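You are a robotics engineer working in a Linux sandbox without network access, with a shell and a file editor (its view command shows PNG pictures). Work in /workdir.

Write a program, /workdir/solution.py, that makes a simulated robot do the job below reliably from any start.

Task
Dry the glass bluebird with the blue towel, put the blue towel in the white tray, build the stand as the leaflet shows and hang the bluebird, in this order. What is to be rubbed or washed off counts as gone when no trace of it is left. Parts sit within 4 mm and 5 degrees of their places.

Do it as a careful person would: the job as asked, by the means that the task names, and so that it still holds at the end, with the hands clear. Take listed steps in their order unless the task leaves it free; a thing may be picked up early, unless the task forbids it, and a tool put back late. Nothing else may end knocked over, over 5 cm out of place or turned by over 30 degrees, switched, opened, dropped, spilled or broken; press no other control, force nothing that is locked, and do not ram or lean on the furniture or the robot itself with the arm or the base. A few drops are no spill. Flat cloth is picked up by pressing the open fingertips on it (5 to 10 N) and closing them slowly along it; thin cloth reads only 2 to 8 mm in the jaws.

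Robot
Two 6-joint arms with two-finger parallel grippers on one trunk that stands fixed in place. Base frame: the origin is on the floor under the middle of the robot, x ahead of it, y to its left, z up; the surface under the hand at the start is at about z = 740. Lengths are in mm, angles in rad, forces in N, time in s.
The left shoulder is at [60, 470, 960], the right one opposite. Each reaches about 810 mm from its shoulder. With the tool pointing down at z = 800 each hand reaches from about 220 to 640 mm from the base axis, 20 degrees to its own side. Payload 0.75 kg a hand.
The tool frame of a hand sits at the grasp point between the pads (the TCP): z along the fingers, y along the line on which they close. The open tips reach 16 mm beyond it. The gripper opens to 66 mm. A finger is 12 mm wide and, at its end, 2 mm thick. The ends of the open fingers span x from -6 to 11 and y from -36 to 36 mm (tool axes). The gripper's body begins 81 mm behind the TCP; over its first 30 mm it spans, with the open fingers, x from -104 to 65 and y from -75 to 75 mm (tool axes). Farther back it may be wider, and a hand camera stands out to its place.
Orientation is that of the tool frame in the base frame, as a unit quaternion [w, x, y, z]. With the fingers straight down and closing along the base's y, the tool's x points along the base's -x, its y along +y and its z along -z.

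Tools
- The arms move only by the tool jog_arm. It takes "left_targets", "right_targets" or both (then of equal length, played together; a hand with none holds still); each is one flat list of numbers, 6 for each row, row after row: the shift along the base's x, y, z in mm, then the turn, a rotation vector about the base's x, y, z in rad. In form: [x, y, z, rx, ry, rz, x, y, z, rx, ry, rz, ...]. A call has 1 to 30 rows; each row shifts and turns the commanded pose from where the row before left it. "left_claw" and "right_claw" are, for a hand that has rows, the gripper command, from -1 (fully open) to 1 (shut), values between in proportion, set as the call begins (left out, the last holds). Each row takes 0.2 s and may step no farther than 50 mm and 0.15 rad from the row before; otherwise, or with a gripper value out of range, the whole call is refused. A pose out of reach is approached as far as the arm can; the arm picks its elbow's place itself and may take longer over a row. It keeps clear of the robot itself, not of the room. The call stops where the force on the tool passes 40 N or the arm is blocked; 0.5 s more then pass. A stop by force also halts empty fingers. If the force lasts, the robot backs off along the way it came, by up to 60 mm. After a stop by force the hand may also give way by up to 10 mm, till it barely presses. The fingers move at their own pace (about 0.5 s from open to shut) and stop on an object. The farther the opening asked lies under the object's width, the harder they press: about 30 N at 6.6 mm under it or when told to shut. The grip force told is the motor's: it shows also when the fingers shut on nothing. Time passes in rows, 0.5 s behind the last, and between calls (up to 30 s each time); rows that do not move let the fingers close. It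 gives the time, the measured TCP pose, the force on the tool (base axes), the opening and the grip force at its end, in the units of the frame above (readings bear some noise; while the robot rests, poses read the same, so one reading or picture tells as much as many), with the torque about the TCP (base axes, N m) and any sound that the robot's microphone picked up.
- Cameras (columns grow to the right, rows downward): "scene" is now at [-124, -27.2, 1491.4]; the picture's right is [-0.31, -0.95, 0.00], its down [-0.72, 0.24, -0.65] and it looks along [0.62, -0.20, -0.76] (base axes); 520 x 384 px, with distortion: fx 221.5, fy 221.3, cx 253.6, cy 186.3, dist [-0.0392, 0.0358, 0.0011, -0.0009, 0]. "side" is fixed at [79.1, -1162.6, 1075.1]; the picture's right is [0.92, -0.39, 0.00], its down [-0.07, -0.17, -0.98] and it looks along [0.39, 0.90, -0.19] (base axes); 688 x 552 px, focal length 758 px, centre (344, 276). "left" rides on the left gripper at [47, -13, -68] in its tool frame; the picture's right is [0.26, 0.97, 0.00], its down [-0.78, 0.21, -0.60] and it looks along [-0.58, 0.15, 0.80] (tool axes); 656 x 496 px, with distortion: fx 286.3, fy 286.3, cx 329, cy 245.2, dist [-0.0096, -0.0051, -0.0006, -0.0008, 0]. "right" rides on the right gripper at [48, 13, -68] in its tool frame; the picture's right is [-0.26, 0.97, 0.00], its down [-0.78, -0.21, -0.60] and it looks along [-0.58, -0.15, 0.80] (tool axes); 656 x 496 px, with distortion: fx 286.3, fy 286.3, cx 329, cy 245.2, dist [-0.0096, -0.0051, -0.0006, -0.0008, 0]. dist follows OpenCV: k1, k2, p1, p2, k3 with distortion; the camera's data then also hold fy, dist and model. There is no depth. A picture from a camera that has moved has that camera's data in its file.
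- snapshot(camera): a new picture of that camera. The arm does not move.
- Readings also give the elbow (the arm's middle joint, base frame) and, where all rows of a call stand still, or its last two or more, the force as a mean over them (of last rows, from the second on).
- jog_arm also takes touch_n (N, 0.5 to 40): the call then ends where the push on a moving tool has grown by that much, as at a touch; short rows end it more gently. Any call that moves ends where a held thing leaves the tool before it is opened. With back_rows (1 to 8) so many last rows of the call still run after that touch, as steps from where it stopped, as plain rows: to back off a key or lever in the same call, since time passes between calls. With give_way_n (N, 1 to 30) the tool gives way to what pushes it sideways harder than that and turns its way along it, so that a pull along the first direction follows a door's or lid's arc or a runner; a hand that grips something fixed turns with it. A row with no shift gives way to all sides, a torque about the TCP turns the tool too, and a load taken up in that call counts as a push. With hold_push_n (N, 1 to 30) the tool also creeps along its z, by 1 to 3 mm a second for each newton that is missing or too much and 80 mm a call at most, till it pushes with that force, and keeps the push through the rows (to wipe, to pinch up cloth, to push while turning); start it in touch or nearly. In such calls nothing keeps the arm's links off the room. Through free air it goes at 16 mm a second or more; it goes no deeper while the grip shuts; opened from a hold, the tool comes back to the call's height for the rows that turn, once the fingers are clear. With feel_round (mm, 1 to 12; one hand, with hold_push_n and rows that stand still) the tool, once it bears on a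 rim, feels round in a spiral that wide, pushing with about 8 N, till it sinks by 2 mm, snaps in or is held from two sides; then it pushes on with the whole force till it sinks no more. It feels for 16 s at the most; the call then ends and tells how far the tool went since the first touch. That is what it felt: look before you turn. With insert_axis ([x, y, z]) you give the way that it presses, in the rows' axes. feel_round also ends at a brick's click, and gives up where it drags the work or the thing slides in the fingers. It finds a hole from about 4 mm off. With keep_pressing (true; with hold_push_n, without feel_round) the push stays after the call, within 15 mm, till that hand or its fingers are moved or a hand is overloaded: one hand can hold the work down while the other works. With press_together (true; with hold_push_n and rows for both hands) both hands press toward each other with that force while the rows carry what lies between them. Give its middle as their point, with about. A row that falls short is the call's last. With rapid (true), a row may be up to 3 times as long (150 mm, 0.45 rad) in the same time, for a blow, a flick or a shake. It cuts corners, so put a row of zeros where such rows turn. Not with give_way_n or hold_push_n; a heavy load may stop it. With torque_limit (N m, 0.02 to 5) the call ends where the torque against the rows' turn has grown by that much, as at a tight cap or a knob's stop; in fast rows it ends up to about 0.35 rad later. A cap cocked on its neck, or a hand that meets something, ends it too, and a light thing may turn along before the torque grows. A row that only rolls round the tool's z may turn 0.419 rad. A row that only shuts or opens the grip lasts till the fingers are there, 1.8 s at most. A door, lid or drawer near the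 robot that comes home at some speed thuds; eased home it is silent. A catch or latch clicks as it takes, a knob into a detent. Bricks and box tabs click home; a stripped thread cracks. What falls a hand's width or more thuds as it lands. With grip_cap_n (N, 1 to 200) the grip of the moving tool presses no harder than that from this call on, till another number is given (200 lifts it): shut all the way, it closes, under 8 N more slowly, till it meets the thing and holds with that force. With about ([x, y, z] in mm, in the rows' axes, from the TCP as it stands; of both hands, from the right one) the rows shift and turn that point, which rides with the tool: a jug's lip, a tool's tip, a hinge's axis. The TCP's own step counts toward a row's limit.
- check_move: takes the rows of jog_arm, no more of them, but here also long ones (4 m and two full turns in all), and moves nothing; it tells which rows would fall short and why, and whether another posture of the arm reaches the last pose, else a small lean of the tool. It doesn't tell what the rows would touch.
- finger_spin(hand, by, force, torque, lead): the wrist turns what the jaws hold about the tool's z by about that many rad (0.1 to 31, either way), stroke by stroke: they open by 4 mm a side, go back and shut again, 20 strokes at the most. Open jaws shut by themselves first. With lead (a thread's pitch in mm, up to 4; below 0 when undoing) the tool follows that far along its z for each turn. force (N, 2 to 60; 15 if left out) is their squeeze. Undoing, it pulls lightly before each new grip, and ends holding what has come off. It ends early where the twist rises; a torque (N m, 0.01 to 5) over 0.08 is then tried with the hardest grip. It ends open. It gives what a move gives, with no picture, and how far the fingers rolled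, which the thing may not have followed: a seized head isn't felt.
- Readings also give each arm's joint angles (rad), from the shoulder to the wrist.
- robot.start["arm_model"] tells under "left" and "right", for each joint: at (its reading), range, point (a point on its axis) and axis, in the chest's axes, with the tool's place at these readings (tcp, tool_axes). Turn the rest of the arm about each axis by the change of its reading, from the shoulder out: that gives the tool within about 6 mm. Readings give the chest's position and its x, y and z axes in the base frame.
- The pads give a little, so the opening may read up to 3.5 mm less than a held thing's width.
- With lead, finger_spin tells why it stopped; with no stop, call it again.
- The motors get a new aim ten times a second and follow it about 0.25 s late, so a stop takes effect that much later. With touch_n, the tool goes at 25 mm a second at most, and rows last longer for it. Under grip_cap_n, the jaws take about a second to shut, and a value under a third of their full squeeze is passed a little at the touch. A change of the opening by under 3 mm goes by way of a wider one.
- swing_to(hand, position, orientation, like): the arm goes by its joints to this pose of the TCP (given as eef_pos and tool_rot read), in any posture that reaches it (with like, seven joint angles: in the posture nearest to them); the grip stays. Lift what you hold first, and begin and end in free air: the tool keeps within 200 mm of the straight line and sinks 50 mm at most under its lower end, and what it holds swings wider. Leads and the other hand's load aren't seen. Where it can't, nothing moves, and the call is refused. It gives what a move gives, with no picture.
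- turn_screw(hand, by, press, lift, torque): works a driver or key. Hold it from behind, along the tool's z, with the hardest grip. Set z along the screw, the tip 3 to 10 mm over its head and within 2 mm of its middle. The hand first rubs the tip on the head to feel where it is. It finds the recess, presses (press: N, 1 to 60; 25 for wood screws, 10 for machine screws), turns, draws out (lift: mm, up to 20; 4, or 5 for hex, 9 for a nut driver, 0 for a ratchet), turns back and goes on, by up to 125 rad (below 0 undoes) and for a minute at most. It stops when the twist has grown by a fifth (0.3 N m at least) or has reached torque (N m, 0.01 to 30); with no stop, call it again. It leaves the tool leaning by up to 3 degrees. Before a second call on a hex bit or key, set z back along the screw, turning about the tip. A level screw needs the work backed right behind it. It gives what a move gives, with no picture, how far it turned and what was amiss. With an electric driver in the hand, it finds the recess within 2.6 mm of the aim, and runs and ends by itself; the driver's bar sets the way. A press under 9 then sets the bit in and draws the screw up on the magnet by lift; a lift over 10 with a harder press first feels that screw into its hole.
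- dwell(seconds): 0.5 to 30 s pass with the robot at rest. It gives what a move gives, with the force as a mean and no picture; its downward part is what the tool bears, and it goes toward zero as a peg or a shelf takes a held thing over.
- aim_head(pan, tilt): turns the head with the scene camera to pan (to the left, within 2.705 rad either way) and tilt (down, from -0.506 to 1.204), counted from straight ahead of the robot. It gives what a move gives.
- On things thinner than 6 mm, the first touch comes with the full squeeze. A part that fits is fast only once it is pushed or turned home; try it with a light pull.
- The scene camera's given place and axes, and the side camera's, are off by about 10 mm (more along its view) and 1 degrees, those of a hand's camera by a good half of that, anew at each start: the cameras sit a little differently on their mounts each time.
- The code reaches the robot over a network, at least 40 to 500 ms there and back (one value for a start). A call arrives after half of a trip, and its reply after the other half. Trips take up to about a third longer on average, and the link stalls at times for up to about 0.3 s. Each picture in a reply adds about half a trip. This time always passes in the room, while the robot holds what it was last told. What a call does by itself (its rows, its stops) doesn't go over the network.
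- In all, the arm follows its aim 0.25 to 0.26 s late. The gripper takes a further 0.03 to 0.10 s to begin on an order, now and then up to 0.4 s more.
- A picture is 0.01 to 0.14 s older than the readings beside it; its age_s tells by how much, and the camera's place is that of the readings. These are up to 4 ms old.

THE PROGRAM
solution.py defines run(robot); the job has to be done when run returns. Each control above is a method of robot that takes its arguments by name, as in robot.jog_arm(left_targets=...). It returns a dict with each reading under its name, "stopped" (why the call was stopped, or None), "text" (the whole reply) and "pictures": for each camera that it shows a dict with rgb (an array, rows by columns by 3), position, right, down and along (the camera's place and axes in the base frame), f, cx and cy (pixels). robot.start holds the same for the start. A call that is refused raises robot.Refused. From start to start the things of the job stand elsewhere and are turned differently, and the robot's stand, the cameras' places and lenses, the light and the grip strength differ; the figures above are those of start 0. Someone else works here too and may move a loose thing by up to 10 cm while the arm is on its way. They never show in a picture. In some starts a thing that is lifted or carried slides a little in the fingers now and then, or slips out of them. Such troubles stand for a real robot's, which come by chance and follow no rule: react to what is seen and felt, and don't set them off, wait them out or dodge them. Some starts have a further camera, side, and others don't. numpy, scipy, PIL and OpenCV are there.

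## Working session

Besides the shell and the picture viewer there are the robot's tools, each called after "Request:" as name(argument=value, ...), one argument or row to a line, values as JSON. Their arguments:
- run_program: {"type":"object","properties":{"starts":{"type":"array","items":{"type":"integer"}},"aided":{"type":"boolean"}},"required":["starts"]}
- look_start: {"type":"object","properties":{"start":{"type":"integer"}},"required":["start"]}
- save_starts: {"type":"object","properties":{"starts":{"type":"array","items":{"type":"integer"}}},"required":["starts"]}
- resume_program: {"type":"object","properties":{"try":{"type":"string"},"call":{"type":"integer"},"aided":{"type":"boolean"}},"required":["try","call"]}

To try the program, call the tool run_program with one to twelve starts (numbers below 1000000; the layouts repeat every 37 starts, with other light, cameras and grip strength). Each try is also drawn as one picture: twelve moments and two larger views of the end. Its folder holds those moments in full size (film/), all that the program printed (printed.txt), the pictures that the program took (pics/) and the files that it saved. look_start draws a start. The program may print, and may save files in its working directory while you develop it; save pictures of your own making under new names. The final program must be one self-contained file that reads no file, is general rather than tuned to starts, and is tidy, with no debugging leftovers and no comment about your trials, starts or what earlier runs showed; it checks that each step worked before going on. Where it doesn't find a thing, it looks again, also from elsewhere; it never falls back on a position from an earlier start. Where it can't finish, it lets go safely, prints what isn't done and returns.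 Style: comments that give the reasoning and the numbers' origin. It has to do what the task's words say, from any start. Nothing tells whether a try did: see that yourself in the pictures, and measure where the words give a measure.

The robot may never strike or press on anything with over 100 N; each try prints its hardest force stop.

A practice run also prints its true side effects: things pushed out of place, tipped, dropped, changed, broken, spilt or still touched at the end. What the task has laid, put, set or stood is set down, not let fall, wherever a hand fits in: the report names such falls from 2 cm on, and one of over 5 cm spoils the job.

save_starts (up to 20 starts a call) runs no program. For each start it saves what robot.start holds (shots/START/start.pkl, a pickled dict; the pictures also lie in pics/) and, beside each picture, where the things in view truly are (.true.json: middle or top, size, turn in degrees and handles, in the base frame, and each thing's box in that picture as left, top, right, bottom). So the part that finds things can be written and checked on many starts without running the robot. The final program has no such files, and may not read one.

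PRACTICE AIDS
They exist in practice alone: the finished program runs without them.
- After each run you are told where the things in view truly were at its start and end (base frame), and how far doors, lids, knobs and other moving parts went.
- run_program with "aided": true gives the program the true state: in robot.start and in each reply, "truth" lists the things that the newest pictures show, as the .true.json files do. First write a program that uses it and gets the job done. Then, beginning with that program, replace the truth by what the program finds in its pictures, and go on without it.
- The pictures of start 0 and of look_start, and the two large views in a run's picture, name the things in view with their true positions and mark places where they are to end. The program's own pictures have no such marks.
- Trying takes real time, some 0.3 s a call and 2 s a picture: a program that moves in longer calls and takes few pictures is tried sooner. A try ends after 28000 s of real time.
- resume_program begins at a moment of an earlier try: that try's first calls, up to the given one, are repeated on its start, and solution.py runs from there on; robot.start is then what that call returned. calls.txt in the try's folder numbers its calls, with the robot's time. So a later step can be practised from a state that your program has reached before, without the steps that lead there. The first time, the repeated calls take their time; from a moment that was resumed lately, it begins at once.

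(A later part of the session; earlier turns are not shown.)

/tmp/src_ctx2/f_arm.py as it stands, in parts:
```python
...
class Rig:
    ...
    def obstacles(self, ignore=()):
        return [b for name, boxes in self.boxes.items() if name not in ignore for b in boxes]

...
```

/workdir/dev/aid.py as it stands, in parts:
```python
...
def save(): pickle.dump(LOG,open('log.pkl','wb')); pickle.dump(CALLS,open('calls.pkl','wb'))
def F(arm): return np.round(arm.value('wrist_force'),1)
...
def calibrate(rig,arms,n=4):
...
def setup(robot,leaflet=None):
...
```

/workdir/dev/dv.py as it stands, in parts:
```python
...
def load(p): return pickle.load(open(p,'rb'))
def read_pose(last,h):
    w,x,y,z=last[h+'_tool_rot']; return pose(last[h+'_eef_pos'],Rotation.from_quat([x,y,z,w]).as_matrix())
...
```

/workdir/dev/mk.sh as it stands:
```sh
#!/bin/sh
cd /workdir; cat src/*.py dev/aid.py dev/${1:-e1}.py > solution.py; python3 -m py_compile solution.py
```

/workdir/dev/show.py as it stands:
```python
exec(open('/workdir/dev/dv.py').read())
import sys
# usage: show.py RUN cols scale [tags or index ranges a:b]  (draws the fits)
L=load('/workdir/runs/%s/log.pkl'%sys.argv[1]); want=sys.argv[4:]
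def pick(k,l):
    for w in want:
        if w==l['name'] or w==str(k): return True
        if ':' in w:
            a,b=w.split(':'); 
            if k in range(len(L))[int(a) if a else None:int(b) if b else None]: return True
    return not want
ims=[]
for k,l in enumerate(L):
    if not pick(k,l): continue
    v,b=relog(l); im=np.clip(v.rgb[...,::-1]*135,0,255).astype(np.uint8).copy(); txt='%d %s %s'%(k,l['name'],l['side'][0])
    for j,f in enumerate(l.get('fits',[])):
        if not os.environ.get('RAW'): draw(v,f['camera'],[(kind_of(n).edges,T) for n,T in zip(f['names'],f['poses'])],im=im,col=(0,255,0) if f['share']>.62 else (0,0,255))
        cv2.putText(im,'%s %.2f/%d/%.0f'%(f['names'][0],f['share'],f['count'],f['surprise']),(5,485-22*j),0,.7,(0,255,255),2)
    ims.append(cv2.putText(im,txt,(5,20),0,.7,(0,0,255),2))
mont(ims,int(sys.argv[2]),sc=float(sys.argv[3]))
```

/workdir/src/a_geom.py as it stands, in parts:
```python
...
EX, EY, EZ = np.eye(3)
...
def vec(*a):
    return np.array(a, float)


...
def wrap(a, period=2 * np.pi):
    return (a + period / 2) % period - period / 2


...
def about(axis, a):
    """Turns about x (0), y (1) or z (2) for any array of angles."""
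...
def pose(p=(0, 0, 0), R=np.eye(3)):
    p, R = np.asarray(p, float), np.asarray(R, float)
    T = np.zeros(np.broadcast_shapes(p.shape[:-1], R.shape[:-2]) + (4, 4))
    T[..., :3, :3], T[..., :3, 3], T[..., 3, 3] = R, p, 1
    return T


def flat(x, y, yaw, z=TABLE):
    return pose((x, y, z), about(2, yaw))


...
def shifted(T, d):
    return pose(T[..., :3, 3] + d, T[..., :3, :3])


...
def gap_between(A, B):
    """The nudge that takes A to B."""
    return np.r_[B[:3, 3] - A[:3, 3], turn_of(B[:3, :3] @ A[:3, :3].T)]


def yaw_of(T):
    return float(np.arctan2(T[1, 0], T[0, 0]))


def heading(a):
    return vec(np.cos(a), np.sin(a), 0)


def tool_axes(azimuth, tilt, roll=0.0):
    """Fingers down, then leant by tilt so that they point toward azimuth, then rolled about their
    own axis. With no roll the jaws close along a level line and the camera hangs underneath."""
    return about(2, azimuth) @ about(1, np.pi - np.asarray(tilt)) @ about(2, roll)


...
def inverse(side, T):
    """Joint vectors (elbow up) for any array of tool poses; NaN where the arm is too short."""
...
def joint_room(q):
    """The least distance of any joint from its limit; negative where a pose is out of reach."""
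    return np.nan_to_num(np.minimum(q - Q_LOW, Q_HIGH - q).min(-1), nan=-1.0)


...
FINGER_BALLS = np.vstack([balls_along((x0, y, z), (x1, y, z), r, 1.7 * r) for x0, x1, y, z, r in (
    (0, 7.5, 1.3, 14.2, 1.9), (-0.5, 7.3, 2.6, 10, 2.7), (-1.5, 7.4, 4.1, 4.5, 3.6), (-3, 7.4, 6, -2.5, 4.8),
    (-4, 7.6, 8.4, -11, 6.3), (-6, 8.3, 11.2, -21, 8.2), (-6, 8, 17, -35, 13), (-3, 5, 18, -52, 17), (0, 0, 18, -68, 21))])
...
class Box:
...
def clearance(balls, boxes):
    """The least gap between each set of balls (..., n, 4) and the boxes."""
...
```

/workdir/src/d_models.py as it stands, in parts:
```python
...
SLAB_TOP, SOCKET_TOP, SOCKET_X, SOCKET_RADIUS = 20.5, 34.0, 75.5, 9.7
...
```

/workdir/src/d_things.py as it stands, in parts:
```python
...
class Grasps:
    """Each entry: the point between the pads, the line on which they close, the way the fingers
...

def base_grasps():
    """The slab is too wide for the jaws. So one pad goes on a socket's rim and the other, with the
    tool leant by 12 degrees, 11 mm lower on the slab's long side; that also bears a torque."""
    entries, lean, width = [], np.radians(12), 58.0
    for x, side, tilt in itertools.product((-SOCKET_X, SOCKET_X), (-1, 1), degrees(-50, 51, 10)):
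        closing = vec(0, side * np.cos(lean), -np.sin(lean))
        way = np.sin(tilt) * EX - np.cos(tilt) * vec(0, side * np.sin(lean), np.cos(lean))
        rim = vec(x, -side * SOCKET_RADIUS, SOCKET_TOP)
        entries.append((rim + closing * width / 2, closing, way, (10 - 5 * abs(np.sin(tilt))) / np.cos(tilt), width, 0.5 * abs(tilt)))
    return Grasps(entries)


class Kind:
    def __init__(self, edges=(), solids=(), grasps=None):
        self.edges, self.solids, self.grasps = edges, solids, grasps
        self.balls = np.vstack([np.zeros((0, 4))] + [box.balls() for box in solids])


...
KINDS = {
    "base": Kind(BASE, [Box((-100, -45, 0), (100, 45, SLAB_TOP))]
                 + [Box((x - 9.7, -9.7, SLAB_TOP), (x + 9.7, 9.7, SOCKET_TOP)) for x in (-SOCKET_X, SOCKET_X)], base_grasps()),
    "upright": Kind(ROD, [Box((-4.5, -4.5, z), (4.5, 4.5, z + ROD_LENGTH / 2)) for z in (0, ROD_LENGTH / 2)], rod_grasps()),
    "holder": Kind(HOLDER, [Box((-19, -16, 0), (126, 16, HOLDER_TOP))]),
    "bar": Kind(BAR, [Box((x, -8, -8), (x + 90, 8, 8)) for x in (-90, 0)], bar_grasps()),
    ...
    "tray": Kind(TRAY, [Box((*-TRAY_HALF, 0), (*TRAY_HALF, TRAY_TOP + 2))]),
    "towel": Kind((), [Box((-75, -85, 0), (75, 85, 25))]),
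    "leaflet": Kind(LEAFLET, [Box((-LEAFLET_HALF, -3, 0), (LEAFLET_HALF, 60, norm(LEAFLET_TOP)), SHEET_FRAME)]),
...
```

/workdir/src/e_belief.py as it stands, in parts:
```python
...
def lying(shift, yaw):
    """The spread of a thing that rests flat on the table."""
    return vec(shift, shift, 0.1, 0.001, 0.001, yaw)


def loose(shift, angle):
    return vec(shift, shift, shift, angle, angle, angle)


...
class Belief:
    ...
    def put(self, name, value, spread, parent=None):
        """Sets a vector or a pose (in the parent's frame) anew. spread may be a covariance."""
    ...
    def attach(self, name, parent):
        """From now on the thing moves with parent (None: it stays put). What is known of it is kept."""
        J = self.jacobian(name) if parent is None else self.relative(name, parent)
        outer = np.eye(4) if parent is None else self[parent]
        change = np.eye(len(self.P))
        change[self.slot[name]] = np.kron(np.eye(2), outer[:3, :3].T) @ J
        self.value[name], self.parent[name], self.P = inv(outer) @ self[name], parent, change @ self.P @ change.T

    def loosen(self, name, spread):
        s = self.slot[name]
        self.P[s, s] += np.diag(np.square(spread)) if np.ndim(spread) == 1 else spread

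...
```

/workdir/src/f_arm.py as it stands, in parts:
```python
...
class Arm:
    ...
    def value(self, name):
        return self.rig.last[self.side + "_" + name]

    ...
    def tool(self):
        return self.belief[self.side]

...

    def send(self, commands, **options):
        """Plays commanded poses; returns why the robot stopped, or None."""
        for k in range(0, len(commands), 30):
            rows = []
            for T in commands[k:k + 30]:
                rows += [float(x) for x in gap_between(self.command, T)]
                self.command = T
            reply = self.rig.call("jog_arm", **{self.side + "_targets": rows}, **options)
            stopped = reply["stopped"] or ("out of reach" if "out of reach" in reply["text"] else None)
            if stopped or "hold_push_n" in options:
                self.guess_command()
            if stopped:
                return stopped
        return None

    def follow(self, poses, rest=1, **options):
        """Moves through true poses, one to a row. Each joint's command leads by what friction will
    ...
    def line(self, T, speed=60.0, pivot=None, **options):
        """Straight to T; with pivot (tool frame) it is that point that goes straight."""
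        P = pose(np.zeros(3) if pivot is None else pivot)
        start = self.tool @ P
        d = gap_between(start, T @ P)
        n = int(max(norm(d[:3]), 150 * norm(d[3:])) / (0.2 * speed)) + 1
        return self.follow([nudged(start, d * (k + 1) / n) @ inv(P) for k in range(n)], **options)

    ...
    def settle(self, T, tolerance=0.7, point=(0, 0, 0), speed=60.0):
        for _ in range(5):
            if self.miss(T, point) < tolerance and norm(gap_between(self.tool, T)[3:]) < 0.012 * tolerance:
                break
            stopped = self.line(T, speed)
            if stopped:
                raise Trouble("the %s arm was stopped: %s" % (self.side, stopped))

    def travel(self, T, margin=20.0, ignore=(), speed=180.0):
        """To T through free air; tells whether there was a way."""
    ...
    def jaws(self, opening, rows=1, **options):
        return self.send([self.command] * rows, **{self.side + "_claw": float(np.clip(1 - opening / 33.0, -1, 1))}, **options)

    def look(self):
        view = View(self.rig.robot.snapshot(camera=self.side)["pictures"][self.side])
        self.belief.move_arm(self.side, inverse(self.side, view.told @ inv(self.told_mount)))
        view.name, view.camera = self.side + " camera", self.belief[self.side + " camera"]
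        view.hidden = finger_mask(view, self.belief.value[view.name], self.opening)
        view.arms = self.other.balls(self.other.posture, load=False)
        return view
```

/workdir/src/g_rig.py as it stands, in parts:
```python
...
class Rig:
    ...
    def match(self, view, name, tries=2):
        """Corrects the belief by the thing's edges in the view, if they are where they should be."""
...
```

```bash
cd /workdir; python3 dev/show.py 011_start17 3 .8 10:16; cp dev/m.png dev/m2.png; python3 dev/show.py 011_start34 3 .8 10:16; python3 - <<'E'
exec(open('dev/dv.py').read())
for r in ('011_start17','011_start34'):
  C=load('runs/%s/calls.pkl'%r)
  for c in C:
    if c['tag']=='base' and 'right_targets' in c['args']:
        o=c['reply']; print(len(c['args']['right_targets'])//6,np.array(o['right_eef_pos']),np.round(gap_between(read_pose(o,'right'),c['cmd']['right'])*vec(1,1,1,57,57,57),1),o['right_wrist_force'],o['right_finger_gap'],o['right_grasp_force'])
  print()
E
```

```text
28 [ 494.4 -140.3  808.1] [ 2.3  4.1  5.1  0.8 -0.8  0.2] [-3.9, -2.9, 4.0] 65.7 0.0
3 [ 492.  -142.2  802.3] [ 2.2  2.   5.5  0.5 -0.7  0. ] [-5.1, -4.3, 2.0] 65.7 0.0
3 [ 491.9 -142.7  802.2] [ 6.9  6.2 21.9  1.8 -2.2 -0. ] [2.2, 1.7, -6.0] 65.7 0.0
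3 [ 492.5 -142.1  803.3] [ 6.4  5.7 22.4  1.8 -2.2  0. ] [4.8, 3.4, -6.0] 65.7 0.0
2 [ 493.4 -141.6  805.9] [ 6.1  5.7 21.4  1.8 -2.   0. ] [7.6, 6.0, -5.9] 65.7 0.0
7 [ 498.1 -140.1  771.9] [ 7.6  3.4  7.1  0.7 -1.  -0.2] [-9.9, -7.9, 2.5] 65.7 0.0
3 [ 500.9 -140.   770.2] [ 5.2  3.1  8.2  0.8 -1.  -0. ] [-12.3, -8.6, 2.4] 65.7 0.1
3 [ 500.5 -140.3  770.1] [ 4.1  5.8 21.4  1.4 -1.9  0.4] [7.1, 4.7, -5.2] 65.7 0.0
2 [ 499.1 -139.6  771.2] [ 5.2  5.7 20.9  1.6 -1.9  0.1] [13.0, 11.5, -5.8] 65.7 0.0
3 [ 500.8 -139.8  771.5] [ 6.   3.9 14.   1.2 -1.5 -0.2] [0.7, 1.3, -0.1] 65.7 0.0
1 [ 500.6 -140.   771.8] [ 6.3  4.1 13.7  1.3 -1.4 -0.2] [5.3, 3.7, 1.0] 57.9 21.9
9 [ 454.6 -145.1  773.4] [-8.6 18.7 17.1  1.7 -1.3  0.9] [13.5, 5.9, -0.6] 55.8 18.1
9 [407.7 -97.5 776.9] [ 7.5 -0.8  2.4  0.9 -0.5 -0.8] [3.9, 4.4, 0.5] 0.0 17.6
9 [401.  -67.5 771.6] [ 2.6  5.9  9.1  1.2 -1.  -0.1] [-10.4, -14.5, 3.0] 0.0 17.4
3 [400.3 -68.4 770.7] [ 5.3  7.1 22.7  2.  -1.8  0. ] [13.2, 17.9, -5.2] 0.0 17.3
1 [398.9 -67.3 771. ] [ 6.7  6.  22.4  1.9 -1.7 -0.1] [-0.4, -0.2, -0.6] 65.3 0.0
6 [396.  -60.5 808.3] [ 4.6  9.4 26.4  2.4 -1.6  0.3] [1.3, 0.8, -6.8] 65.3 0.1
8 [439.7 -96.7 857.1] [ 3.9  2.6 21.9  1.9 -1.8  0.1] [15.8, 14.1, -2.4] 65.3 0.1
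27 [ 402.9 -113.3  806.5] [ 4.5  3.7 16.1  1.3 -1.4  0. ] [11.0, 9.7, -5.1] 65.3 0.2
7 [ 400.2 -107.6  771. ] [ 4.1  7.1  6.1  1.1 -0.7 -0. ] [-7.6, -7.2, 3.5] 65.3 0.0
3 [ 400.  -107.1  769.6] [ 4.6  6.   7.8  1.  -0.8 -0.2] [-10.0, -9.9, 2.3] 65.8 0.3
3 [ 400.8 -106.8  770.6] [ 8.2 10.6 22.5  2.4 -2.5  0.4] [0.9, -1.1, -5.5] 66.1 0.9
3 [ 400.8 -107.   770.8] [ 3.4  6.6 17.8  1.8 -1.9  0.7] [9.5, 7.6, -6.5] 65.6 0.1
2 [ 400.6 -107.2  770.2] [ 3.9  7.3 18.6  1.7 -1.6  0.2] [10.7, 8.8, -5.4] 65.5 0.5
3 [ 401.  -107.1  769.4] [ 3.9  6.   8.6  1.  -1.  -0.1] [-10.4, -11.2, 4.2] 66.2 0.8
1 [ 399.1 -115.3  765.7] [ 5.9 14.3 12.4  2.7 -2.2  0.1] [2.2, 2.2, 2.2] 0.0 17.1
9 [ 398.5 -111.3  765.3] [-3.4 52.5 14.8  3.6 -4.8 -8.2] [1.4, 1.3, 2.0] 0.0 17.4
10 [ 399.  -109.8  765.5] [  7.8  90.3  16.5   2.6  -7.5 -30.1] [0.2, -0.9, 1.6] 0.0 16.9
12 [ 399.7 -101.9  761.4] [ 37.  110.6  23.8   1.7  -9.6 -50.6] [7.0, 6.7, -4.7] 0.0 17.2
9 [432.7  -0.8 775.8] [ 4.   9.5  9.4  0.6 -1.6  0.3] [-11.8, -16.6, 2.7] 0.0 17.6
1 [431.9  -2.1 774.7] [ 4.8 10.8 10.5  0.8 -1.9  0.4] [6.2, 8.1, -1.3] 66.0 0.0
6 [424.3  -9.3 815.5] [ 2.  10.8 22.9  1.5 -2.   0.4] [12.3, 16.6, -4.7] 66.0 0.1
18 [422.3 -30.1 864.2] [ 2.4 10.5 24.2  2.4 -1.4  1.2] [0.6, 1.4, -4.3] 66.0 0.0

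15 [ 563.6 -158.6  802.7] [ 6.3  1.3 10.1  0.7 -1.5  0.3] [-20.7, -10.6, 0.8] 66.1 0.1
3 [ 563.9 -158.1  803.7] [ 4.9  1.8 11.5  0.6 -1.3 -0. ] [-21.8, -11.4, 2.5] 66.1 0.0
3 [ 567.7 -156.4  810.1] [ 4.2  1.2 13.4  0.5 -1.5 -0.1] [-19.8, -10.6, 1.3] 66.1 0.1
3 [ 565.  -157.7  803.8] [ 3.9  0.6  9.   0.3 -1.1 -0.2] [5.5, 2.5, 3.2] 66.1 0.1
7 [ 560.1 -149.8  773.3] [ 2.8  2.9  7.3  0.4 -1.   0.2] [3.8, 1.3, 4.5] 66.1 0.0
2 [ 558.5 -150.7  769.3] [ 4.5  2.7 10.4  0.6 -1.   0.1] [-14.0, -8.7, 2.3] 66.1 0.1
3 [ 557.4 -151.5  767.9] [ 5.2  3.3 11.6  0.6 -1.1  0.2] [-20.9, -10.9, 1.4] 66.1 0.1
2 [ 560.6 -149.6  770.4] [ 4.5  2.9 14.5  0.7 -1.3  0.2] [6.9, 3.6, 1.8] 66.1 0.1
3 [ 559.9 -150.5  767.7] [ 7.1  4.6 26.6  1.3 -2.3  0.2] [22.5, 12.2, -4.0] 66.1 0.0
3 [ 559.4 -150.7  769.8] [ 8.1  5.2 29.9  1.5 -2.4  0.3] [24.8, 12.8, -6.9] 66.1 0.1
1 [ 559.  -151.5  769.9] [ 8.5  6.  29.8  1.5 -2.4  0.1] [21.8, 12.6, -2.4] 57.5 20.7
9 [ 497.3 -134.   772.6] [ 8.1  0.8 25.2  1.5 -1.2 -3.7] [17.2, 12.2, -1.5] 57.5 20.5
9 [ 471.4 -111.7  775.9] [ 2.   9.8 24.5  1.7 -1.5 -1. ] [12.7, 7.8, -2.9] 55.2 20.6
8 [472.7 -94.2 781.4] [-12.3  33.5   9.8   1.8  -0.4 -10.1] [4.1, 4.9, -1.1] 0.3 15.1
4 [468.1 -81.3 781.7] [-7.7 20.6  9.5  0.7 -0.6  1.7] [-6.6, -9.5, 4.9] 0.3 14.4
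1 [463.  -63.4 789.5] [-2.6  2.7  1.7 -0.5  0.4 -0.1] [3.9, 4.4, 9.7] 65.0 0.1
6 [452.  -74.9 824. ] [ 4.3  9.  28.3  1.7 -1.8  0.4] [10.0, 9.2, -6.7] 66.2 0.1
13 [521.5 -98.8 896.5] [ 9.1  8.2 36.8  1.7 -2.8 -0. ] [2.1, 2.2, -6.1] 66.2 0.0
30 [ 591.6 -126.3  828.7] [ 3.9  3.7 14.1  0.1 -0.3  0.1] [-0.8, -0.9, 2.5] 66.2 0.1
9 [ 601.5 -135.9  811.3] [ 4.3  4.1 14.9 -0.1 -1.  -0. ] [-14.7, -8.8, 1.0] 66.2 0.1
3 [ 601.8 -134.3  811.5] [ 2.1  3.3 11.4  0.6 -0.8  0. ] [-17.9, -11.7, 1.8] 66.2 0.1
7 [ 609.8 -128.8  777.5] [ 3.5  3.5 11.7  0.8 -1.  -0.1] [-18.8, -10.8, 3.7] 66.2 0.2
3 [ 609.8 -129.2  777.8] [ 2.3  2.9 10.5  0.7 -0.6 -0.2] [-19.7, -12.7, 2.3] 66.2 0.0
3 [ 609.2 -129.5  775.9] [ 1.8  2.6 10.7  0.7 -0.8 -0.2] [-15.9, -9.4, 2.7] 66.2 0.0
3 [ 610.2 -128.5  777. ] [ 5.   5.6 28.5  1.5 -2.2 -0.2] [14.4, 10.8, -4.1] 66.2 0.1
2 [ 609.6 -128.9  775.7] [ 4.5  5.9 28.8  1.5 -2.  -0.1] [24.1, 15.5, -5.8] 66.2 0.1
2 [ 608.5 -129.3  775.3] [ 5.7  4.7 29.8  1.3 -1.9 -0.2] [21.4, 14.6, -6.5] 66.2 0.2
1 [ 609.1 -129.9  777.8] [ 5.   5.3 27.5  1.4 -2.   0.2] [20.0, 12.7, -4.8] 0.0 16.3
9 [ 581.6 -150.2  777.8] [ 4.1  4.9 26.8  1.4 -1.9 -0.1] [18.6, 13.3, -5.7] 0.0 16.5
9 [ 543.6 -156.9  778.1] [ 4.   4.3 22.9  1.5 -1.6 -0.3] [15.5, 12.6, -6.6] 0.0 16.0
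8 [ 508.6 -145.8  775.4] [ 1.4  3.5  7.5  1.  -0.6  0.1] [-6.0, -4.7, 2.2] 0.0 16.5
3 [ 509.1 -146.4  775.2] [ 4.7  4.2 22.6  1.7 -1.5 -0.1] [15.2, 15.3, -6.4] 0.0 16.1
1 [ 508.8 -146.9  775.6] [ 5.   4.7 22.2  1.7 -1.5  0.2] [7.7, 6.8, -5.8] 65.6 0.0
6 [ 503.7 -137.9  814.3] [ 4.6  6.8 25.7  2.1 -2.   0.3] [1.6, 0.2, -6.9] 65.6 0.1
8 [ 487.4 -114.9  859.3] [ 4.2  4.5 26.3  2.3 -2.  -0.4] [1.6, 2.0, -6.7] 65.6 0.0
```

View /workdir/dev/m2.png

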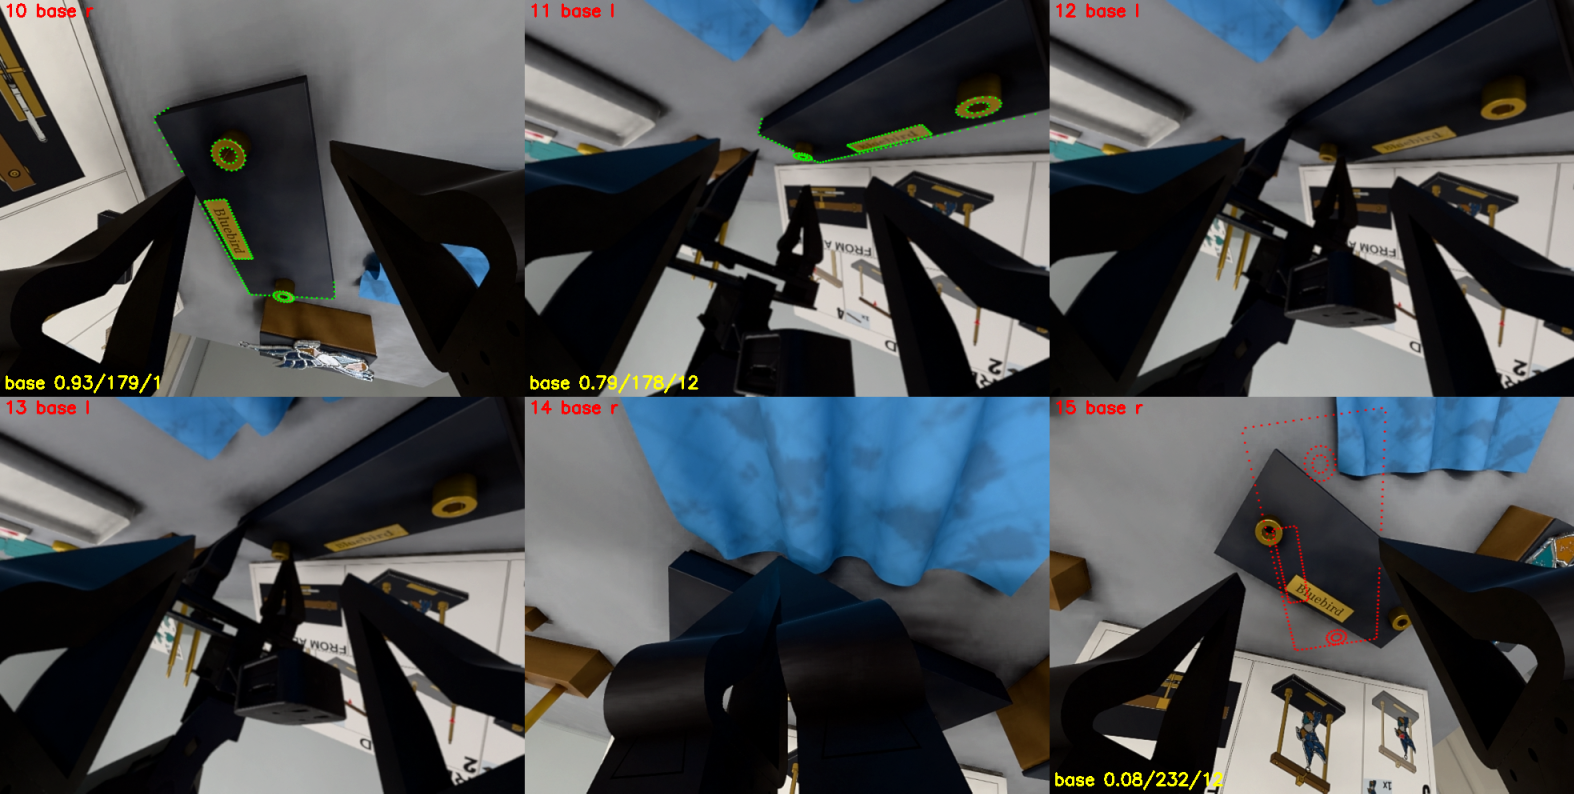

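```bash
cd /workdir; python3 - <<'E'
p='/workdir/src/d_things.py'; s=open(p).read()
a=s.index('def base_grasps'); b=s.index('class Kind')
s=s[:a]+'''def base_grasps():
    """The slab is too wide for the jaws, so the base is held by a socket; the tips stay 2.5 mm off the slab."""
    return Grasps([(vec(x, 0, 29), heading(a + np.pi / 2), np.sin(tilt) * heading(a) - np.cos(tilt) * EZ,
                    (6 - 5 * np.sin(tilt)) / np.cos(tilt), 2 * SOCKET_RADIUS, 0.5 * tilt)
                   for x in (-SOCKET_X, SOCKET_X) for a in degrees(0, 360, 15) for tilt in degrees(0, 46, 15)])


def towel_grasps():
    return Grasps([(vec(0, 0, 5 * np.sin(tilt)), heading(a + np.pi / 2), np.sin(tilt) * heading(a) - np.cos(tilt) * EZ, 0, 66, tilt + 0.2 * abs(np.sin(a)))
                   for a in degrees(0, 360, 15) for tilt in degrees(0, 41, 10)])


'''+s[b:]
s=s.replace('Kind((), [Box((-75, -85, 0), (75, 85, 25))]),','Kind((), [Box((-75, -85, 0), (75, 85, 25))], towel_grasps()),')
open(p,'w').write(s)

p='/workdir/src/f_arm.py'; s=open(p).read()
s=s.replace('''    def send(self, commands''','''    def strain(self, T, opening, ignore=()):
        """A cost for each of an array of tool poses: it grows toward the joints' limits and toward
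        things near the fingers or the arm, and is infinite where the empty hand cannot be."""
        q = inverse(self.side, T)
        bend = joint_room(q)
        cost, ok = np.full(bend.shape, np.inf), bend > 0.02
        if ok.any():
            balls, n = self.balls(q[ok], opening, load=False), 2 * len(FINGER_BALLS)
            boxes = self.rig.obstacles(ignore)
            fingers, rest = clearance(balls[:, :n], boxes), clearance(balls[:, n:], boxes)
            cost[ok] = np.where((fingers > 0) & (rest > 3), 0.25 / (bend[ok] + 0.1) + 1 / (np.abs(fingers) + 0.7) + 8 / (np.abs(rest) + 3), np.inf)
        return cost

    def send(self, commands''')
open(p,'w').write(s)
E
cat > dev/e2.py <<'E'
HOME={'left':pose((300,400,1050),tool_axes(0,0)),'right':pose((300,-560,1050),tool_axes(0,0))}
def towel_to_tray(rig):
    b=rig.belief; g=KINDS['towel'].grasps; R=rig.right
    goals=np.array([shifted(b['tray']@pose(R=about(2,a)),(0,0,28)) for a in (np.pi/2,-np.pi/2)])
    cost=g.costs+R.strain(b['towel']@g.poses,66,('towel','table'))+R.strain(goals[:,None]@g.poses,66,('towel','tray'))
    j,k=np.unravel_index(cost.argmin(),cost.shape); G=b['towel']@g.poses[k]; print('towel cost',cost.min(),G[:3,2])
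    R.travel(shifted(G,(0,0,50))); rig.touching=True
    R.line(shifted(G,(0,0,-8)),40)
    for o in (50,35,20,8,0): R.jaws(o)
    print('gap',R.opening); R.line(shifted(G,(0,0,130)),60); rig.touching=False
    E=goals[j]@g.poses[k]; b.put('towel',flat(0,2000,0),lying(1,1))
    R.travel(shifted(E,(0,0,100)),80); R.line(E); R.jaws(66,2); R.line(shifted(E,(0,0,100)))
    b.put('towel',b['tray']@pose(R=about(2,np.pi/2)),lying(5,.1))
def run(robot):
  try:
    rig=setup(robot); b=rig.belief; L,R=rig.left,rig.right
    calibrate(rig,[R,L],3); L.travel(HOME['left'])
    TAG[0]='towel'; towel_to_tray(rig); R.look(); R.travel(HOME['right'])
    g=KINDS['base'].grasps; B=b['base']; TAG[0]='base'
    sgn=np.sign(wrap(np.pi-yaw_of(B))); total=wrap(np.pi-yaw_of(B))
    lift=9 if b['bird'][0,3]>460 else 0
    # the socket at +x ends nearest the robot; it is pulled round the far end
    path=[B]; n=18
    for k in range(n): path.append(path[-1]@pose((-100,0,0))@pose((3.5,0,0),about(2,total/n))@pose((100,0,0)))
    path=np.array(path); best=None
    for arm in (L,R):
        c=g.costs+arm.strain(path[::3,None]@g.poses,30,('base',)).max(0)+np.where(g.poses[:,0,3]>0,0,np.inf)
        if best is None or c.min()<best[0]: best=(c.min(),arm,g.poses[c.argmin()])
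    c,arm,G=best; print(arm.side,c,G[:3,2],G[:3,1],'lift',lift,path[-1][:2,3])
    if not np.isfinite(c): return
    pre=B@G@pose((0,0,-35)); arm.jaws(40)
    print(arm.travel(pre)); v=arm.look(); print(rig.match(v,'base'))
    arm.line(b['base']@G,40); arm.settle(b['base']@G,1.2); print('in',gap_between(b['base']@G,arm.tool)[:3],F(arm))
    rig.touching=True; arm.jaws(0); print('gap',arm.opening,arm.value('grasp_force'),gap_between(b['base']@G,arm.tool)[:3],F(arm))
    b.attach('base',arm.side); oth=arm.other
    def peek():
        b.loosen('base',loose(2,.03)); v=arm.look(); ok=rig.match(v,'base',8); return ok
    for dz in range(3,lift+1,3):
        arm.line(shifted(B@G,(0,0,dz)),30); print(dz,peek(),gap_between(B@G,arm.tool)[:3],np.round(gap_between(B,b['base'])*vec(1,1,1,57,57,57),1),F(arm))
    for i in range(0,n,3):
        T=shifted(path[i+1:i+4]@G,(0,0,lift)); s=arm.follow(T); ok=peek()
        print(s,ok,'tool',np.round(gap_between(T[-1],arm.tool)*vec(1,1,1,57,57,57),1),'base',np.round(gap_between(path[i+3],b['base'])*vec(1,1,1,57,57,57),1),arm.opening)
        if s: break
    arm.line(shifted(arm.tool,(0,0,-2))); arm.jaws(40); T=b['base']; b.put('base',flat(*T[:2,3],yaw_of(T)),lying(4,.06)); arm.line(arm.tool@pose((0,0,-40))); rig.touching=False
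  finally: save()
E
dev/mk.sh e2
```

```text
(no output)
```

Request:
run_program(
  starts=[17,34,7,2],
  aided=true,
)

```text
start 17: the program ran to its end; ended at 126 s after 57 calls; force stops 0; side effects: none; picture: runs/012_start17/film.png
truly, at the start (base frame, mm): blue towel middle [333.0, -50.0, 748.0], its own corners [[266.0, 31.0, 746.0], [266.0, -132.0, 750.0], [405.0, -121.0, 748.0], [405.0, 21.0, 755.0]], 83% lying open; glass bluebird middle [441.0, 120.0, 787.0], turned -90.0 degrees; dish top [340.0, -359.0, 744.0], turned -85.0 degrees; slate stand base middle [496.0, -60.0, 757.0], turned 105.0 degrees; brass upright middle [545.0, -280.0, 847.0], turned -90.0 degrees; brass upright middle [545.0, -330.0, 847.0], turned -90.0 degrees; oak cross bar middle [491.0, -383.0, 748.0], turned -85.0 degrees; brass hook middle [538.0, -506.0, 746.0], turned -23.0 degrees; heart case middle [325.0, -655.0, 748.0], turned -90.0 degrees; mailer left front ear middle [294.0, -879.0, 741.0], turned to -0.0 degrees (shut 90.0, open 0.0); mailer left inner wall middle [390.0, -783.0, 741.0], turned to 0.0 degrees (shut 90.0, open 0.0); mailer left wall top middle [390.0, -823.0, 741.0], turned to 0.0 degrees (shut 90.0, open 0.0); mailer left outer wall middle [390.0, -864.0, 741.0], turned to -0.0 degrees (shut 90.0, open 0.0); wax pot middle [420.0, -655.0, 748.0], turned -90.0 degrees; bluebird stand leaflet middle [707.0, -52.0, 873.0], turned -94.0 degrees; mailer front wall middle [293.0, -1000.0, 741.0], turned to -0.0 degrees (shut 90.0, open 0.0)
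truly, at the end (base frame, mm): blue towel middle [339.0, -357.0, 756.0], its own corners [[270.0, -325.0, 780.0], [276.0, -417.0, 756.0], [406.0, -410.0, 761.0], [401.0, -299.0, 768.0]], 47% lying open; glass bluebird middle [441.0, 120.0, 787.0], turned -90.0 degrees; dish top [340.0, -359.0, 744.0], turned -85.0 degrees; slate stand base middle [381.0, -122.0, 757.0], turned 173.0 degrees; brass upright middle [545.0, -280.0, 847.0], turned -90.0 degrees; brass upright middle [545.0, -330.0, 847.0], turned -90.0 degrees; oak cross bar middle [491.0, -383.0, 748.0], turned -85.0 degrees; brass hook middle [538.0, -506.0, 746.0], turned -23.0 degrees; white tray middle [340.0, -359.0, 752.0], turned -85.0 degrees; bluebird stand leaflet middle [707.0, -52.0, 873.0], turned -94.0 degrees
truly, parts that move: mailer left front ear turns from 90 (shut) to 0 (open) degrees: -0 at the start, -0 to -0 on the way, -0 at the end; mailer left inner wall turns from 90 (shut) to 0 (open) degrees: 0 at the start, 0 to 0 on the way, 0 at the end; mailer left wall top turns from 90 (shut) to 0 (open) degrees: 0 at the start, 0 to 0 on the way, 0 at the end; mailer left outer wall turns from 90 (shut) to 0 (open) degrees: -0 at the start, -0 to -0 on the way, -0 at the end; mailer front wall turns from 90 (shut) to 0 (open) degrees: -0 at the start, -0 to -0 on the way, -0 at the end; mailer left back ear turns from 90 (shut) to 0 (open) degrees: 0 at the start, 0 to 0 on the way, 0 at the end
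cal r True cal r True cal r True cal l True cal l True cal l True 
towel cost 1.2095936570108807 [ 0.  0. -1.]
gap 2.0
right 1.0861302297700282 [ 0.4 -0.4 -0.9] [0.7 0.7 0. ] lift 0 [ 378.1 -118.4]
True
True
in [-0.1 -0.5  0.5] [-11.7 -11.1   3.7]
gap 18.9 22.0 [-0.5 -0.1  0.5] [-5.9 -8.1  3.9]
None True tool [11.8 -4.7 -0.1  0.3 -0.1 -1.1] base [ 7.9 -7.  -0.3  0.6  0.  -3.2] 18.9
None True tool [12.5 -4.8 -0.1  0.1 -0.2 -1.5] base [ 8.  -8.6  0.1  0.2  0.1 -4.3] 18.9
None True tool [11.  -2.9  0.   0.3 -0.2 -1.5] base [ 7.  -7.9  0.4 -0.1  0.1 -4.8] 18.9
None True tool [ 8.5 -0.7  0.3  0.4 -0.2 -1.4] base [ 5.4 -6.7  0.7 -0.2  0.1 -5. ] 18.9
None True tool [ 5.9  1.4  0.3  0.1 -0.2 -1. ] base [ 4.2 -5.2  0.5 -0.3  0.3 -5.1] 18.9
None True tool [ 3.3  4.8  0.4  0.5  0.  -0.8] base [ 2.8 -3.3  0.7 -0.1  0.3 -6.2] 18.9

start 34: the program ran to its end; ended at 114 s after 65 calls; force stops 0; side effects: none; picture: runs/012_start34/film.png
truly, at the start (base frame, mm): blue towel middle [383.0, -50.0, 748.0], its own corners [[316.0, 31.0, 746.0], [316.0, -132.0, 750.0], [455.0, -121.0, 748.0], [455.0, 21.0, 755.0]], 83% lying open; glass bluebird middle [491.0, 120.0, 787.0], turned -90.0 degrees; dish top [387.0, -343.0, 744.0], turned -86.0 degrees; slate stand base middle [562.0, -83.0, 757.0], turned 74.0 degrees; brass upright middle [595.0, -280.0, 847.0], turned -90.0 degrees; brass upright middle [595.0, -330.0, 847.0], turned -90.0 degrees; oak cross bar middle [728.0, -427.0, 748.0], turned 8.0 degrees; brass hook middle [526.0, -294.0, 746.0], turned 162.0 degrees; white tray middle [387.0, -343.0, 752.0], turned -86.0 degrees; wax pot middle [470.0, -655.0, 748.0], turned -90.0 degrees; heart case middle [375.0, -655.0, 748.0], turned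 -90.0 degrees; buffer middle [560.0, -655.0, 748.0], turned -90.0 degrees; bluebird stand leaflet middle [808.0, -155.0, 873.0], turned -100.0 degrees
truly, at the end (base frame, mm): blue towel middle [389.0, -341.0, 756.0], its own corners [[446.0, -405.0, 762.0], [454.0, -280.0, 754.0], [326.0, -287.0, 754.0], [318.0, -393.0, 754.0]], 54% lying open; glass bluebird middle [491.0, 120.0, 787.0], turned -90.0 degrees; dish top [387.0, -343.0, 744.0], turned -86.0 degrees; slate stand base middle [408.0, -145.0, 757.0], turned 176.0 degrees; brass upright middle [595.0, -280.0, 847.0], turned -90.0 degrees; brass upright middle [595.0, -330.0, 847.0], turned -90.0 degrees; oak cross bar middle [728.0, -427.0, 748.0], turned 8.0 degrees; brass hook middle [526.0, -294.0, 746.0], turned 162.0 degrees; white tray middle [387.0, -343.0, 752.0], turned -86.0 degrees; bluebird stand leaflet middle [808.0, -155.0, 873.0], turned -100.0 degrees
truly, parts that move: mailer left inner wall turns from 90 (shut) to 0 (open) degrees: 0 at the start, 0 to 0 on the way, 0 at the end; mailer left wall top turns from 90 (shut) to 0 (open) degrees: 0 at the start, 0 to 0 on the way, 0 at the end; mailer left front ear turns from 90 (shut) to 0 (open) degrees: -0 at the start, -0 to -0 on the way, -0 at the end
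cal r True cal r True cal r True cal l True cal l True cal l True 
towel cost 1.2307849076209347 [ 0.  0. -1.]
gap 2.3
right 1.6584393435384739 [ 0.7 -0.2 -0.7] [0.3 1.  0. ] lift 9 [ 402.2 -133.5]
True
True
in [ 0.1 -0.1  0.3] [-14.4  -9.9   5. ]
gap 18.5 21.6 [0.3 0.  0.1] [-14.6 -10.8   6.5]
3 True [-0.5  1.4  1.5] [-1.4 -0.2  1.5 -0.5  0.4 -0.1] [ 18.5  13.4 -10. ]
6 True [-2.3  1.   1.6] [-2.7 -1.   1.6 -0.6  0.4  0.5] [ 13.1  10.3 -11.7]
9 True [-3.6  1.   1.8] [-3.4 -1.2  1.8 -0.6  0.4  0.9] [ 13.    9.3 -12.7]
None True tool [  9.  -10.5  -7.2  -0.5   0.1  -1. ] base [  3.6 -12.    1.5  -0.5   0.2  -4. ] 18.4
None True tool [ 7.8 -8.2 -7.4 -0.6 -0.1 -1. ] base [  2.9 -11.4   1.1  -0.5  -0.   -4.2] 18.4
None True tool [ 3.4 -5.4 -7.7 -0.6 -0.1 -0.3] base [ 0.1 -9.7  0.9 -0.6 -0.1 -3.9] 18.7
None True tool [ 0.7 -5.6 -7.8 -0.6 -0.1 -0.2] base [ -1.  -10.7   0.6  -0.4  -0.6  -3.7] 18.7
None True tool [-0.7 -3.9 -7.8 -0.4  0.  -0.3] base [-0.7 -9.9  0.7 -0.5 -0.9 -4.1] 18.7
None True tool [-0.7 -5.  -7.6 -0.3  0.1 -0.1] base [  1.  -10.7   0.8  -0.3  -1.   -4.1] 18.7

start 7: the program ran to its end; ended at 126 s after 68 calls; force stops 0; side effects: none; picture: runs/012_start7/film.png
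truly, at the start (base frame, mm): blue towel middle [383.0, 0.0, 748.0], its own corners [[316.0, 81.0, 746.0], [316.0, -82.0, 750.0], [455.0, -71.0, 748.0], [455.0, 71.0, 755.0]], 83% lying open; glass bluebird middle [491.0, 170.0, 787.0], turned -90.0 degrees; dish top [387.0, -297.0, 744.0], turned -77.0 degrees; slate stand base middle [536.0, -29.0, 757.0], turned -78.0 degrees; brass upright middle [595.0, -230.0, 847.0], turned -90.0 degrees; brass upright middle [595.0, -280.0, 847.0], turned -90.0 degrees; oak cross bar middle [533.0, -296.0, 748.0], turned -79.0 degrees; mailer left front ear middle [344.0, -829.0, 741.0], turned to -0.0 degrees (shut 90.0, open 0.0); mailer left inner wall middle [440.0, -733.0, 741.0], turned to 0.0 degrees (shut 90.0, open 0.0); heart case middle [375.0, -605.0, 748.0], turned -90.0 degrees; mailer left wall top middle [440.0, -773.0, 741.0], turned to 0.0 degrees (shut 90.0, open 0.0); mailer left outer wall middle [440.0, -814.0, 741.0], turned to -0.0 degrees (shut 90.0, open 0.0); wax pot middle [470.0, -605.0, 748.0], turned -90.0 degrees; mailer front wall middle [343.0, -950.0, 741.0], turned to -0.0 degrees (shut 90.0, open 0.0); mailer left back ear middle [535.0, -829.0, 741.0], turned to 0.0 degrees (shut 90.0, open 0.0); mailer middle [440.0, -950.0, 741.0], turned -90.0 degrees
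truly, at the end (base frame, mm): blue towel middle [389.0, -298.0, 759.0], its own corners [[445.0, -351.0, 767.0], [449.0, -223.0, 763.0], [324.0, -272.0, 773.0], [328.0, -351.0, 789.0]], 51% lying open; glass bluebird middle [491.0, 170.0, 787.0], turned -90.0 degrees; dish top [387.0, -297.0, 744.0], turned -77.0 degrees; slate stand base middle [382.0, 24.0, 757.0], turned -176.0 degrees; brass upright middle [595.0, -230.0, 847.0], turned -90.0 degrees; brass upright middle [595.0, -280.0, 847.0], turned -90.0 degrees; oak cross bar middle [533.0, -296.0, 748.0], turned -79.0 degrees; brass hook middle [638.0, -357.0, 765.0], turned -95.0 degrees; white tray middle [387.0, -297.0, 752.0], turned -77.0 degrees
truly, parts that move: mailer left front ear turns from 90 (shut) to 0 (open) degrees: -0 at the start, -0 to -0 on the way, -0 at the end; mailer left inner wall turns from 90 (shut) to 0 (open) degrees: 0 at the start, 0 to 0 on the way, 0 at the end; mailer left wall top turns from 90 (shut) to 0 (open) degrees: 0 at the start, 0 to 0 on the way, 0 at the end; mailer left outer wall turns from 90 (shut) to 0 (open) degrees: -0 at the start, -0 to -0 on the way, -0 at the end; mailer front wall turns from 90 (shut) to 0 (open) degrees: -0 at the start, -0 to -0 on the way, -0 at the end; mailer left back ear turns from 90 (shut) to 0 (open) degrees: 0 at the start, 0 to 0 on the way, 0 at the end
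cal r True cal r True cal r True cal l True cal l True cal l True 
towel cost 1.463223627535047 [ 0.2  0.1 -1. ]
gap 2.7
right 1.237996332619055 [-0.2  0.2 -1. ] [-0.7 -0.7  0. ] lift 9 [383.8  24.7]
True
True
in [-0.1 -0.1 -0.9] [ 0.5  1.7 -3.3]
gap 19.2 33.2 [ 0.3 -0.7 -0.8] [-6.5 -4.3 -0.5]
3 True [-0.6  0.5 -0. ] [-0.8 -0.4  0.9 -0.2  0.3 -0.3] [10.9  8.  -2. ]
6 True [-1.1  0.4 -0.1] [-1.1 -0.5  0.7 -0.2  0.2 -0.5] [19.9 15.2 -5.6]
9 True [-3.7 -0.9  0. ] [-3.  -1.8  0.9 -0.3  0.3 -1.1] [ 8.8  7.3 -5.6]
None True tool [-3.9  1.7 -8.8 -0.7  0.8  0.6] base [-4.8  0.8  0.9 -0.2  0.3 -0. ] 19.2
None True tool [-3.6 -0.5 -8.6 -0.5  0.8  0.2] base [-5.  -1.1  1.1 -0.1  0.4  0.1] 19.2
None True tool [ 0.4 -3.4 -7.6 -0.8  0.8 -0.3] base [-2.9 -2.4  1.5 -0.   0.8  1.7] 19.2
None True tool [-1.9 -4.5 -4.7 -0.9  0.4 -0.6] base [-5.4 -2.7  2.9 -0.2  1.7  1.9] 19.2
None True tool [-3.6 -6.4 -5.7 -0.9  0.7 -1.1] base [-6.5 -3.   2.1  0.5  1.5  2.4] 19.1
None True tool [-0.8 -5.5 -4.5 -0.8  0.8 -0.9] base [-2.7 -0.6  2.6  0.9  1.7  3.1] 19.1

start 2: the program ran to its end; ended at 129 s after 62 calls; force stops 0; side effects: none; picture: runs/012_start2/film.png
truly, at the start (base frame, mm): blue towel middle [333.0, 0.0, 748.0], its own corners [[266.0, 81.0, 746.0], [266.0, -82.0, 750.0], [405.0, -71.0, 748.0], [405.0, 71.0, 755.0]], 83% lying open; glass bluebird middle [441.0, 170.0, 787.0], turned -90.0 degrees; dish top [377.0, -290.0, 744.0], turned -96.0 degrees; slate stand base middle [544.0, -86.0, 757.0], turned 87.0 degrees; brass upright middle [545.0, -230.0, 847.0], turned -90.0 degrees; brass upright middle [545.0, -280.0, 847.0], turned -90.0 degrees; oak cross bar middle [714.0, -411.0, 748.0], turned -115.0 degrees; mailer left inner wall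 middle [390.0, -733.0, 741.0], turned to 0.0 degrees (shut 90.0, open 0.0); mailer left wall top middle [390.0, -773.0, 741.0], turned to 0.0 degrees (shut 90.0, open 0.0); mailer left front ear middle [294.0, -829.0, 741.0], turned to -0.0 degrees (shut 90.0, open 0.0); mailer left outer wall middle [390.0, -814.0, 741.0], turned to -0.0 degrees (shut 90.0, open 0.0); heart case middle [325.0, -605.0, 748.0], turned -90.0 degrees; wax pot middle [420.0, -605.0, 748.0], turned -90.0 degrees; mailer left back ear middle [485.0, -829.0, 741.0], turned to 0.0 degrees (shut 90.0, open 0.0); mailer front wall middle [293.0, -950.0, 741.0], turned to -0.0 degrees (shut 90.0, open 0.0); mailer middle [390.0, -950.0, 741.0], turned -90.0 degrees
truly, at the end (base frame, mm): blue towel middle [373.0, -292.0, 757.0], its own corners [[423.0, -370.0, 745.0], [440.0, -235.0, 752.0], [301.0, -232.0, 764.0], [306.0, -321.0, 757.0]], 56% lying open; glass bluebird middle [441.0, 170.0, 787.0], turned -90.0 degrees; dish top [377.0, -292.0, 744.0], turned -97.0 degrees; slate stand base middle [402.0, -151.0, 757.0], turned 171.0 degrees; brass upright middle [545.0, -230.0, 847.0], turned -90.0 degrees; brass upright middle [545.0, -280.0, 847.0], turned -90.0 degrees; oak cross bar middle [714.0, -411.0, 748.0], turned -115.0 degrees; white tray middle [377.0, -292.0, 752.0], turned -97.0 degrees; bluebird stand leaflet middle [737.0, -72.0, 873.0], turned -82.0 degrees
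truly, parts that move: mailer left inner wall turns from 90 (shut) to 0 (open) degrees: 0 at the start, 0 to 0 on the way, 0 at the end; mailer left wall top turns from 90 (shut) to 0 (open) degrees: 0 at the start, 0 to 0 on the way, 0 at the end; mailer left front ear turns from 90 (shut) to 0 (open) degrees: -0 at the start, -0 to -0 on the way, -0 at the end; mailer left outer wall turns from 90 (shut) to 0 (open) degrees: -0 at the start, -0 to -0 on the way, -0 at the end; mailer left back ear turns from 90 (shut) to 0 (open) degrees: 0 at the start, 0 to 0 on the way, 0 at the end; mailer front wall turns from 90 (shut) to 0 (open) degrees: -0 at the start, -0 to -0 on the way, -0 at the end
cal r True cal r True cal r True cal l True cal l True cal l True 
towel cost 1.3657419021248758 [ 0.  0. -1.]
gap 2.6
right 1.3683656553513535 [ 0.4 -0.3 -0.9] [-0.5 -0.9 -0. ] lift 0 [ 401.8 -143. ]
True
True
in [0.5 0.6 0.4] [10.7 10.1 -4.8]
gap 17.9 29.3 [0.7 0.2 0.6] [ 4.5  3.4 -0.2]
None False tool [ 9.9 -7.4  0.6  0.1 -0.5 -0.9] base [ 8.5 -8.   0.1 -0.  -0.4 -1. ] 18.4
None True tool [ 9.4 -6.9  0.8  0.  -0.7 -0.8] base [  1.9 -12.    2.1   0.4  -0.9  -7.1] 17.5
None True tool [ 5.5 -2.6  1.   0.5 -0.6 -0.7] base [-0.4 -9.8  3.2  0.3 -1.3 -7.4] 17.5
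None False tool [ 0.9  0.4  1.1  0.4 -0.1 -0.5] base [-3.1 -8.1  3.1  0.4 -0.8 -7.2] 17.5
None False tool [ 0.3  1.9  1.   0.2  0.  -1.1] base [-1.4 -8.1  3.1  0.4 -0.6 -7.8] 17.5
None True tool [-1.8  3.   1.   0.2 -0.  -1.1] base [-0.1 -9.6  8.4 -4.2 -1.6 -7.8] 17.5
```

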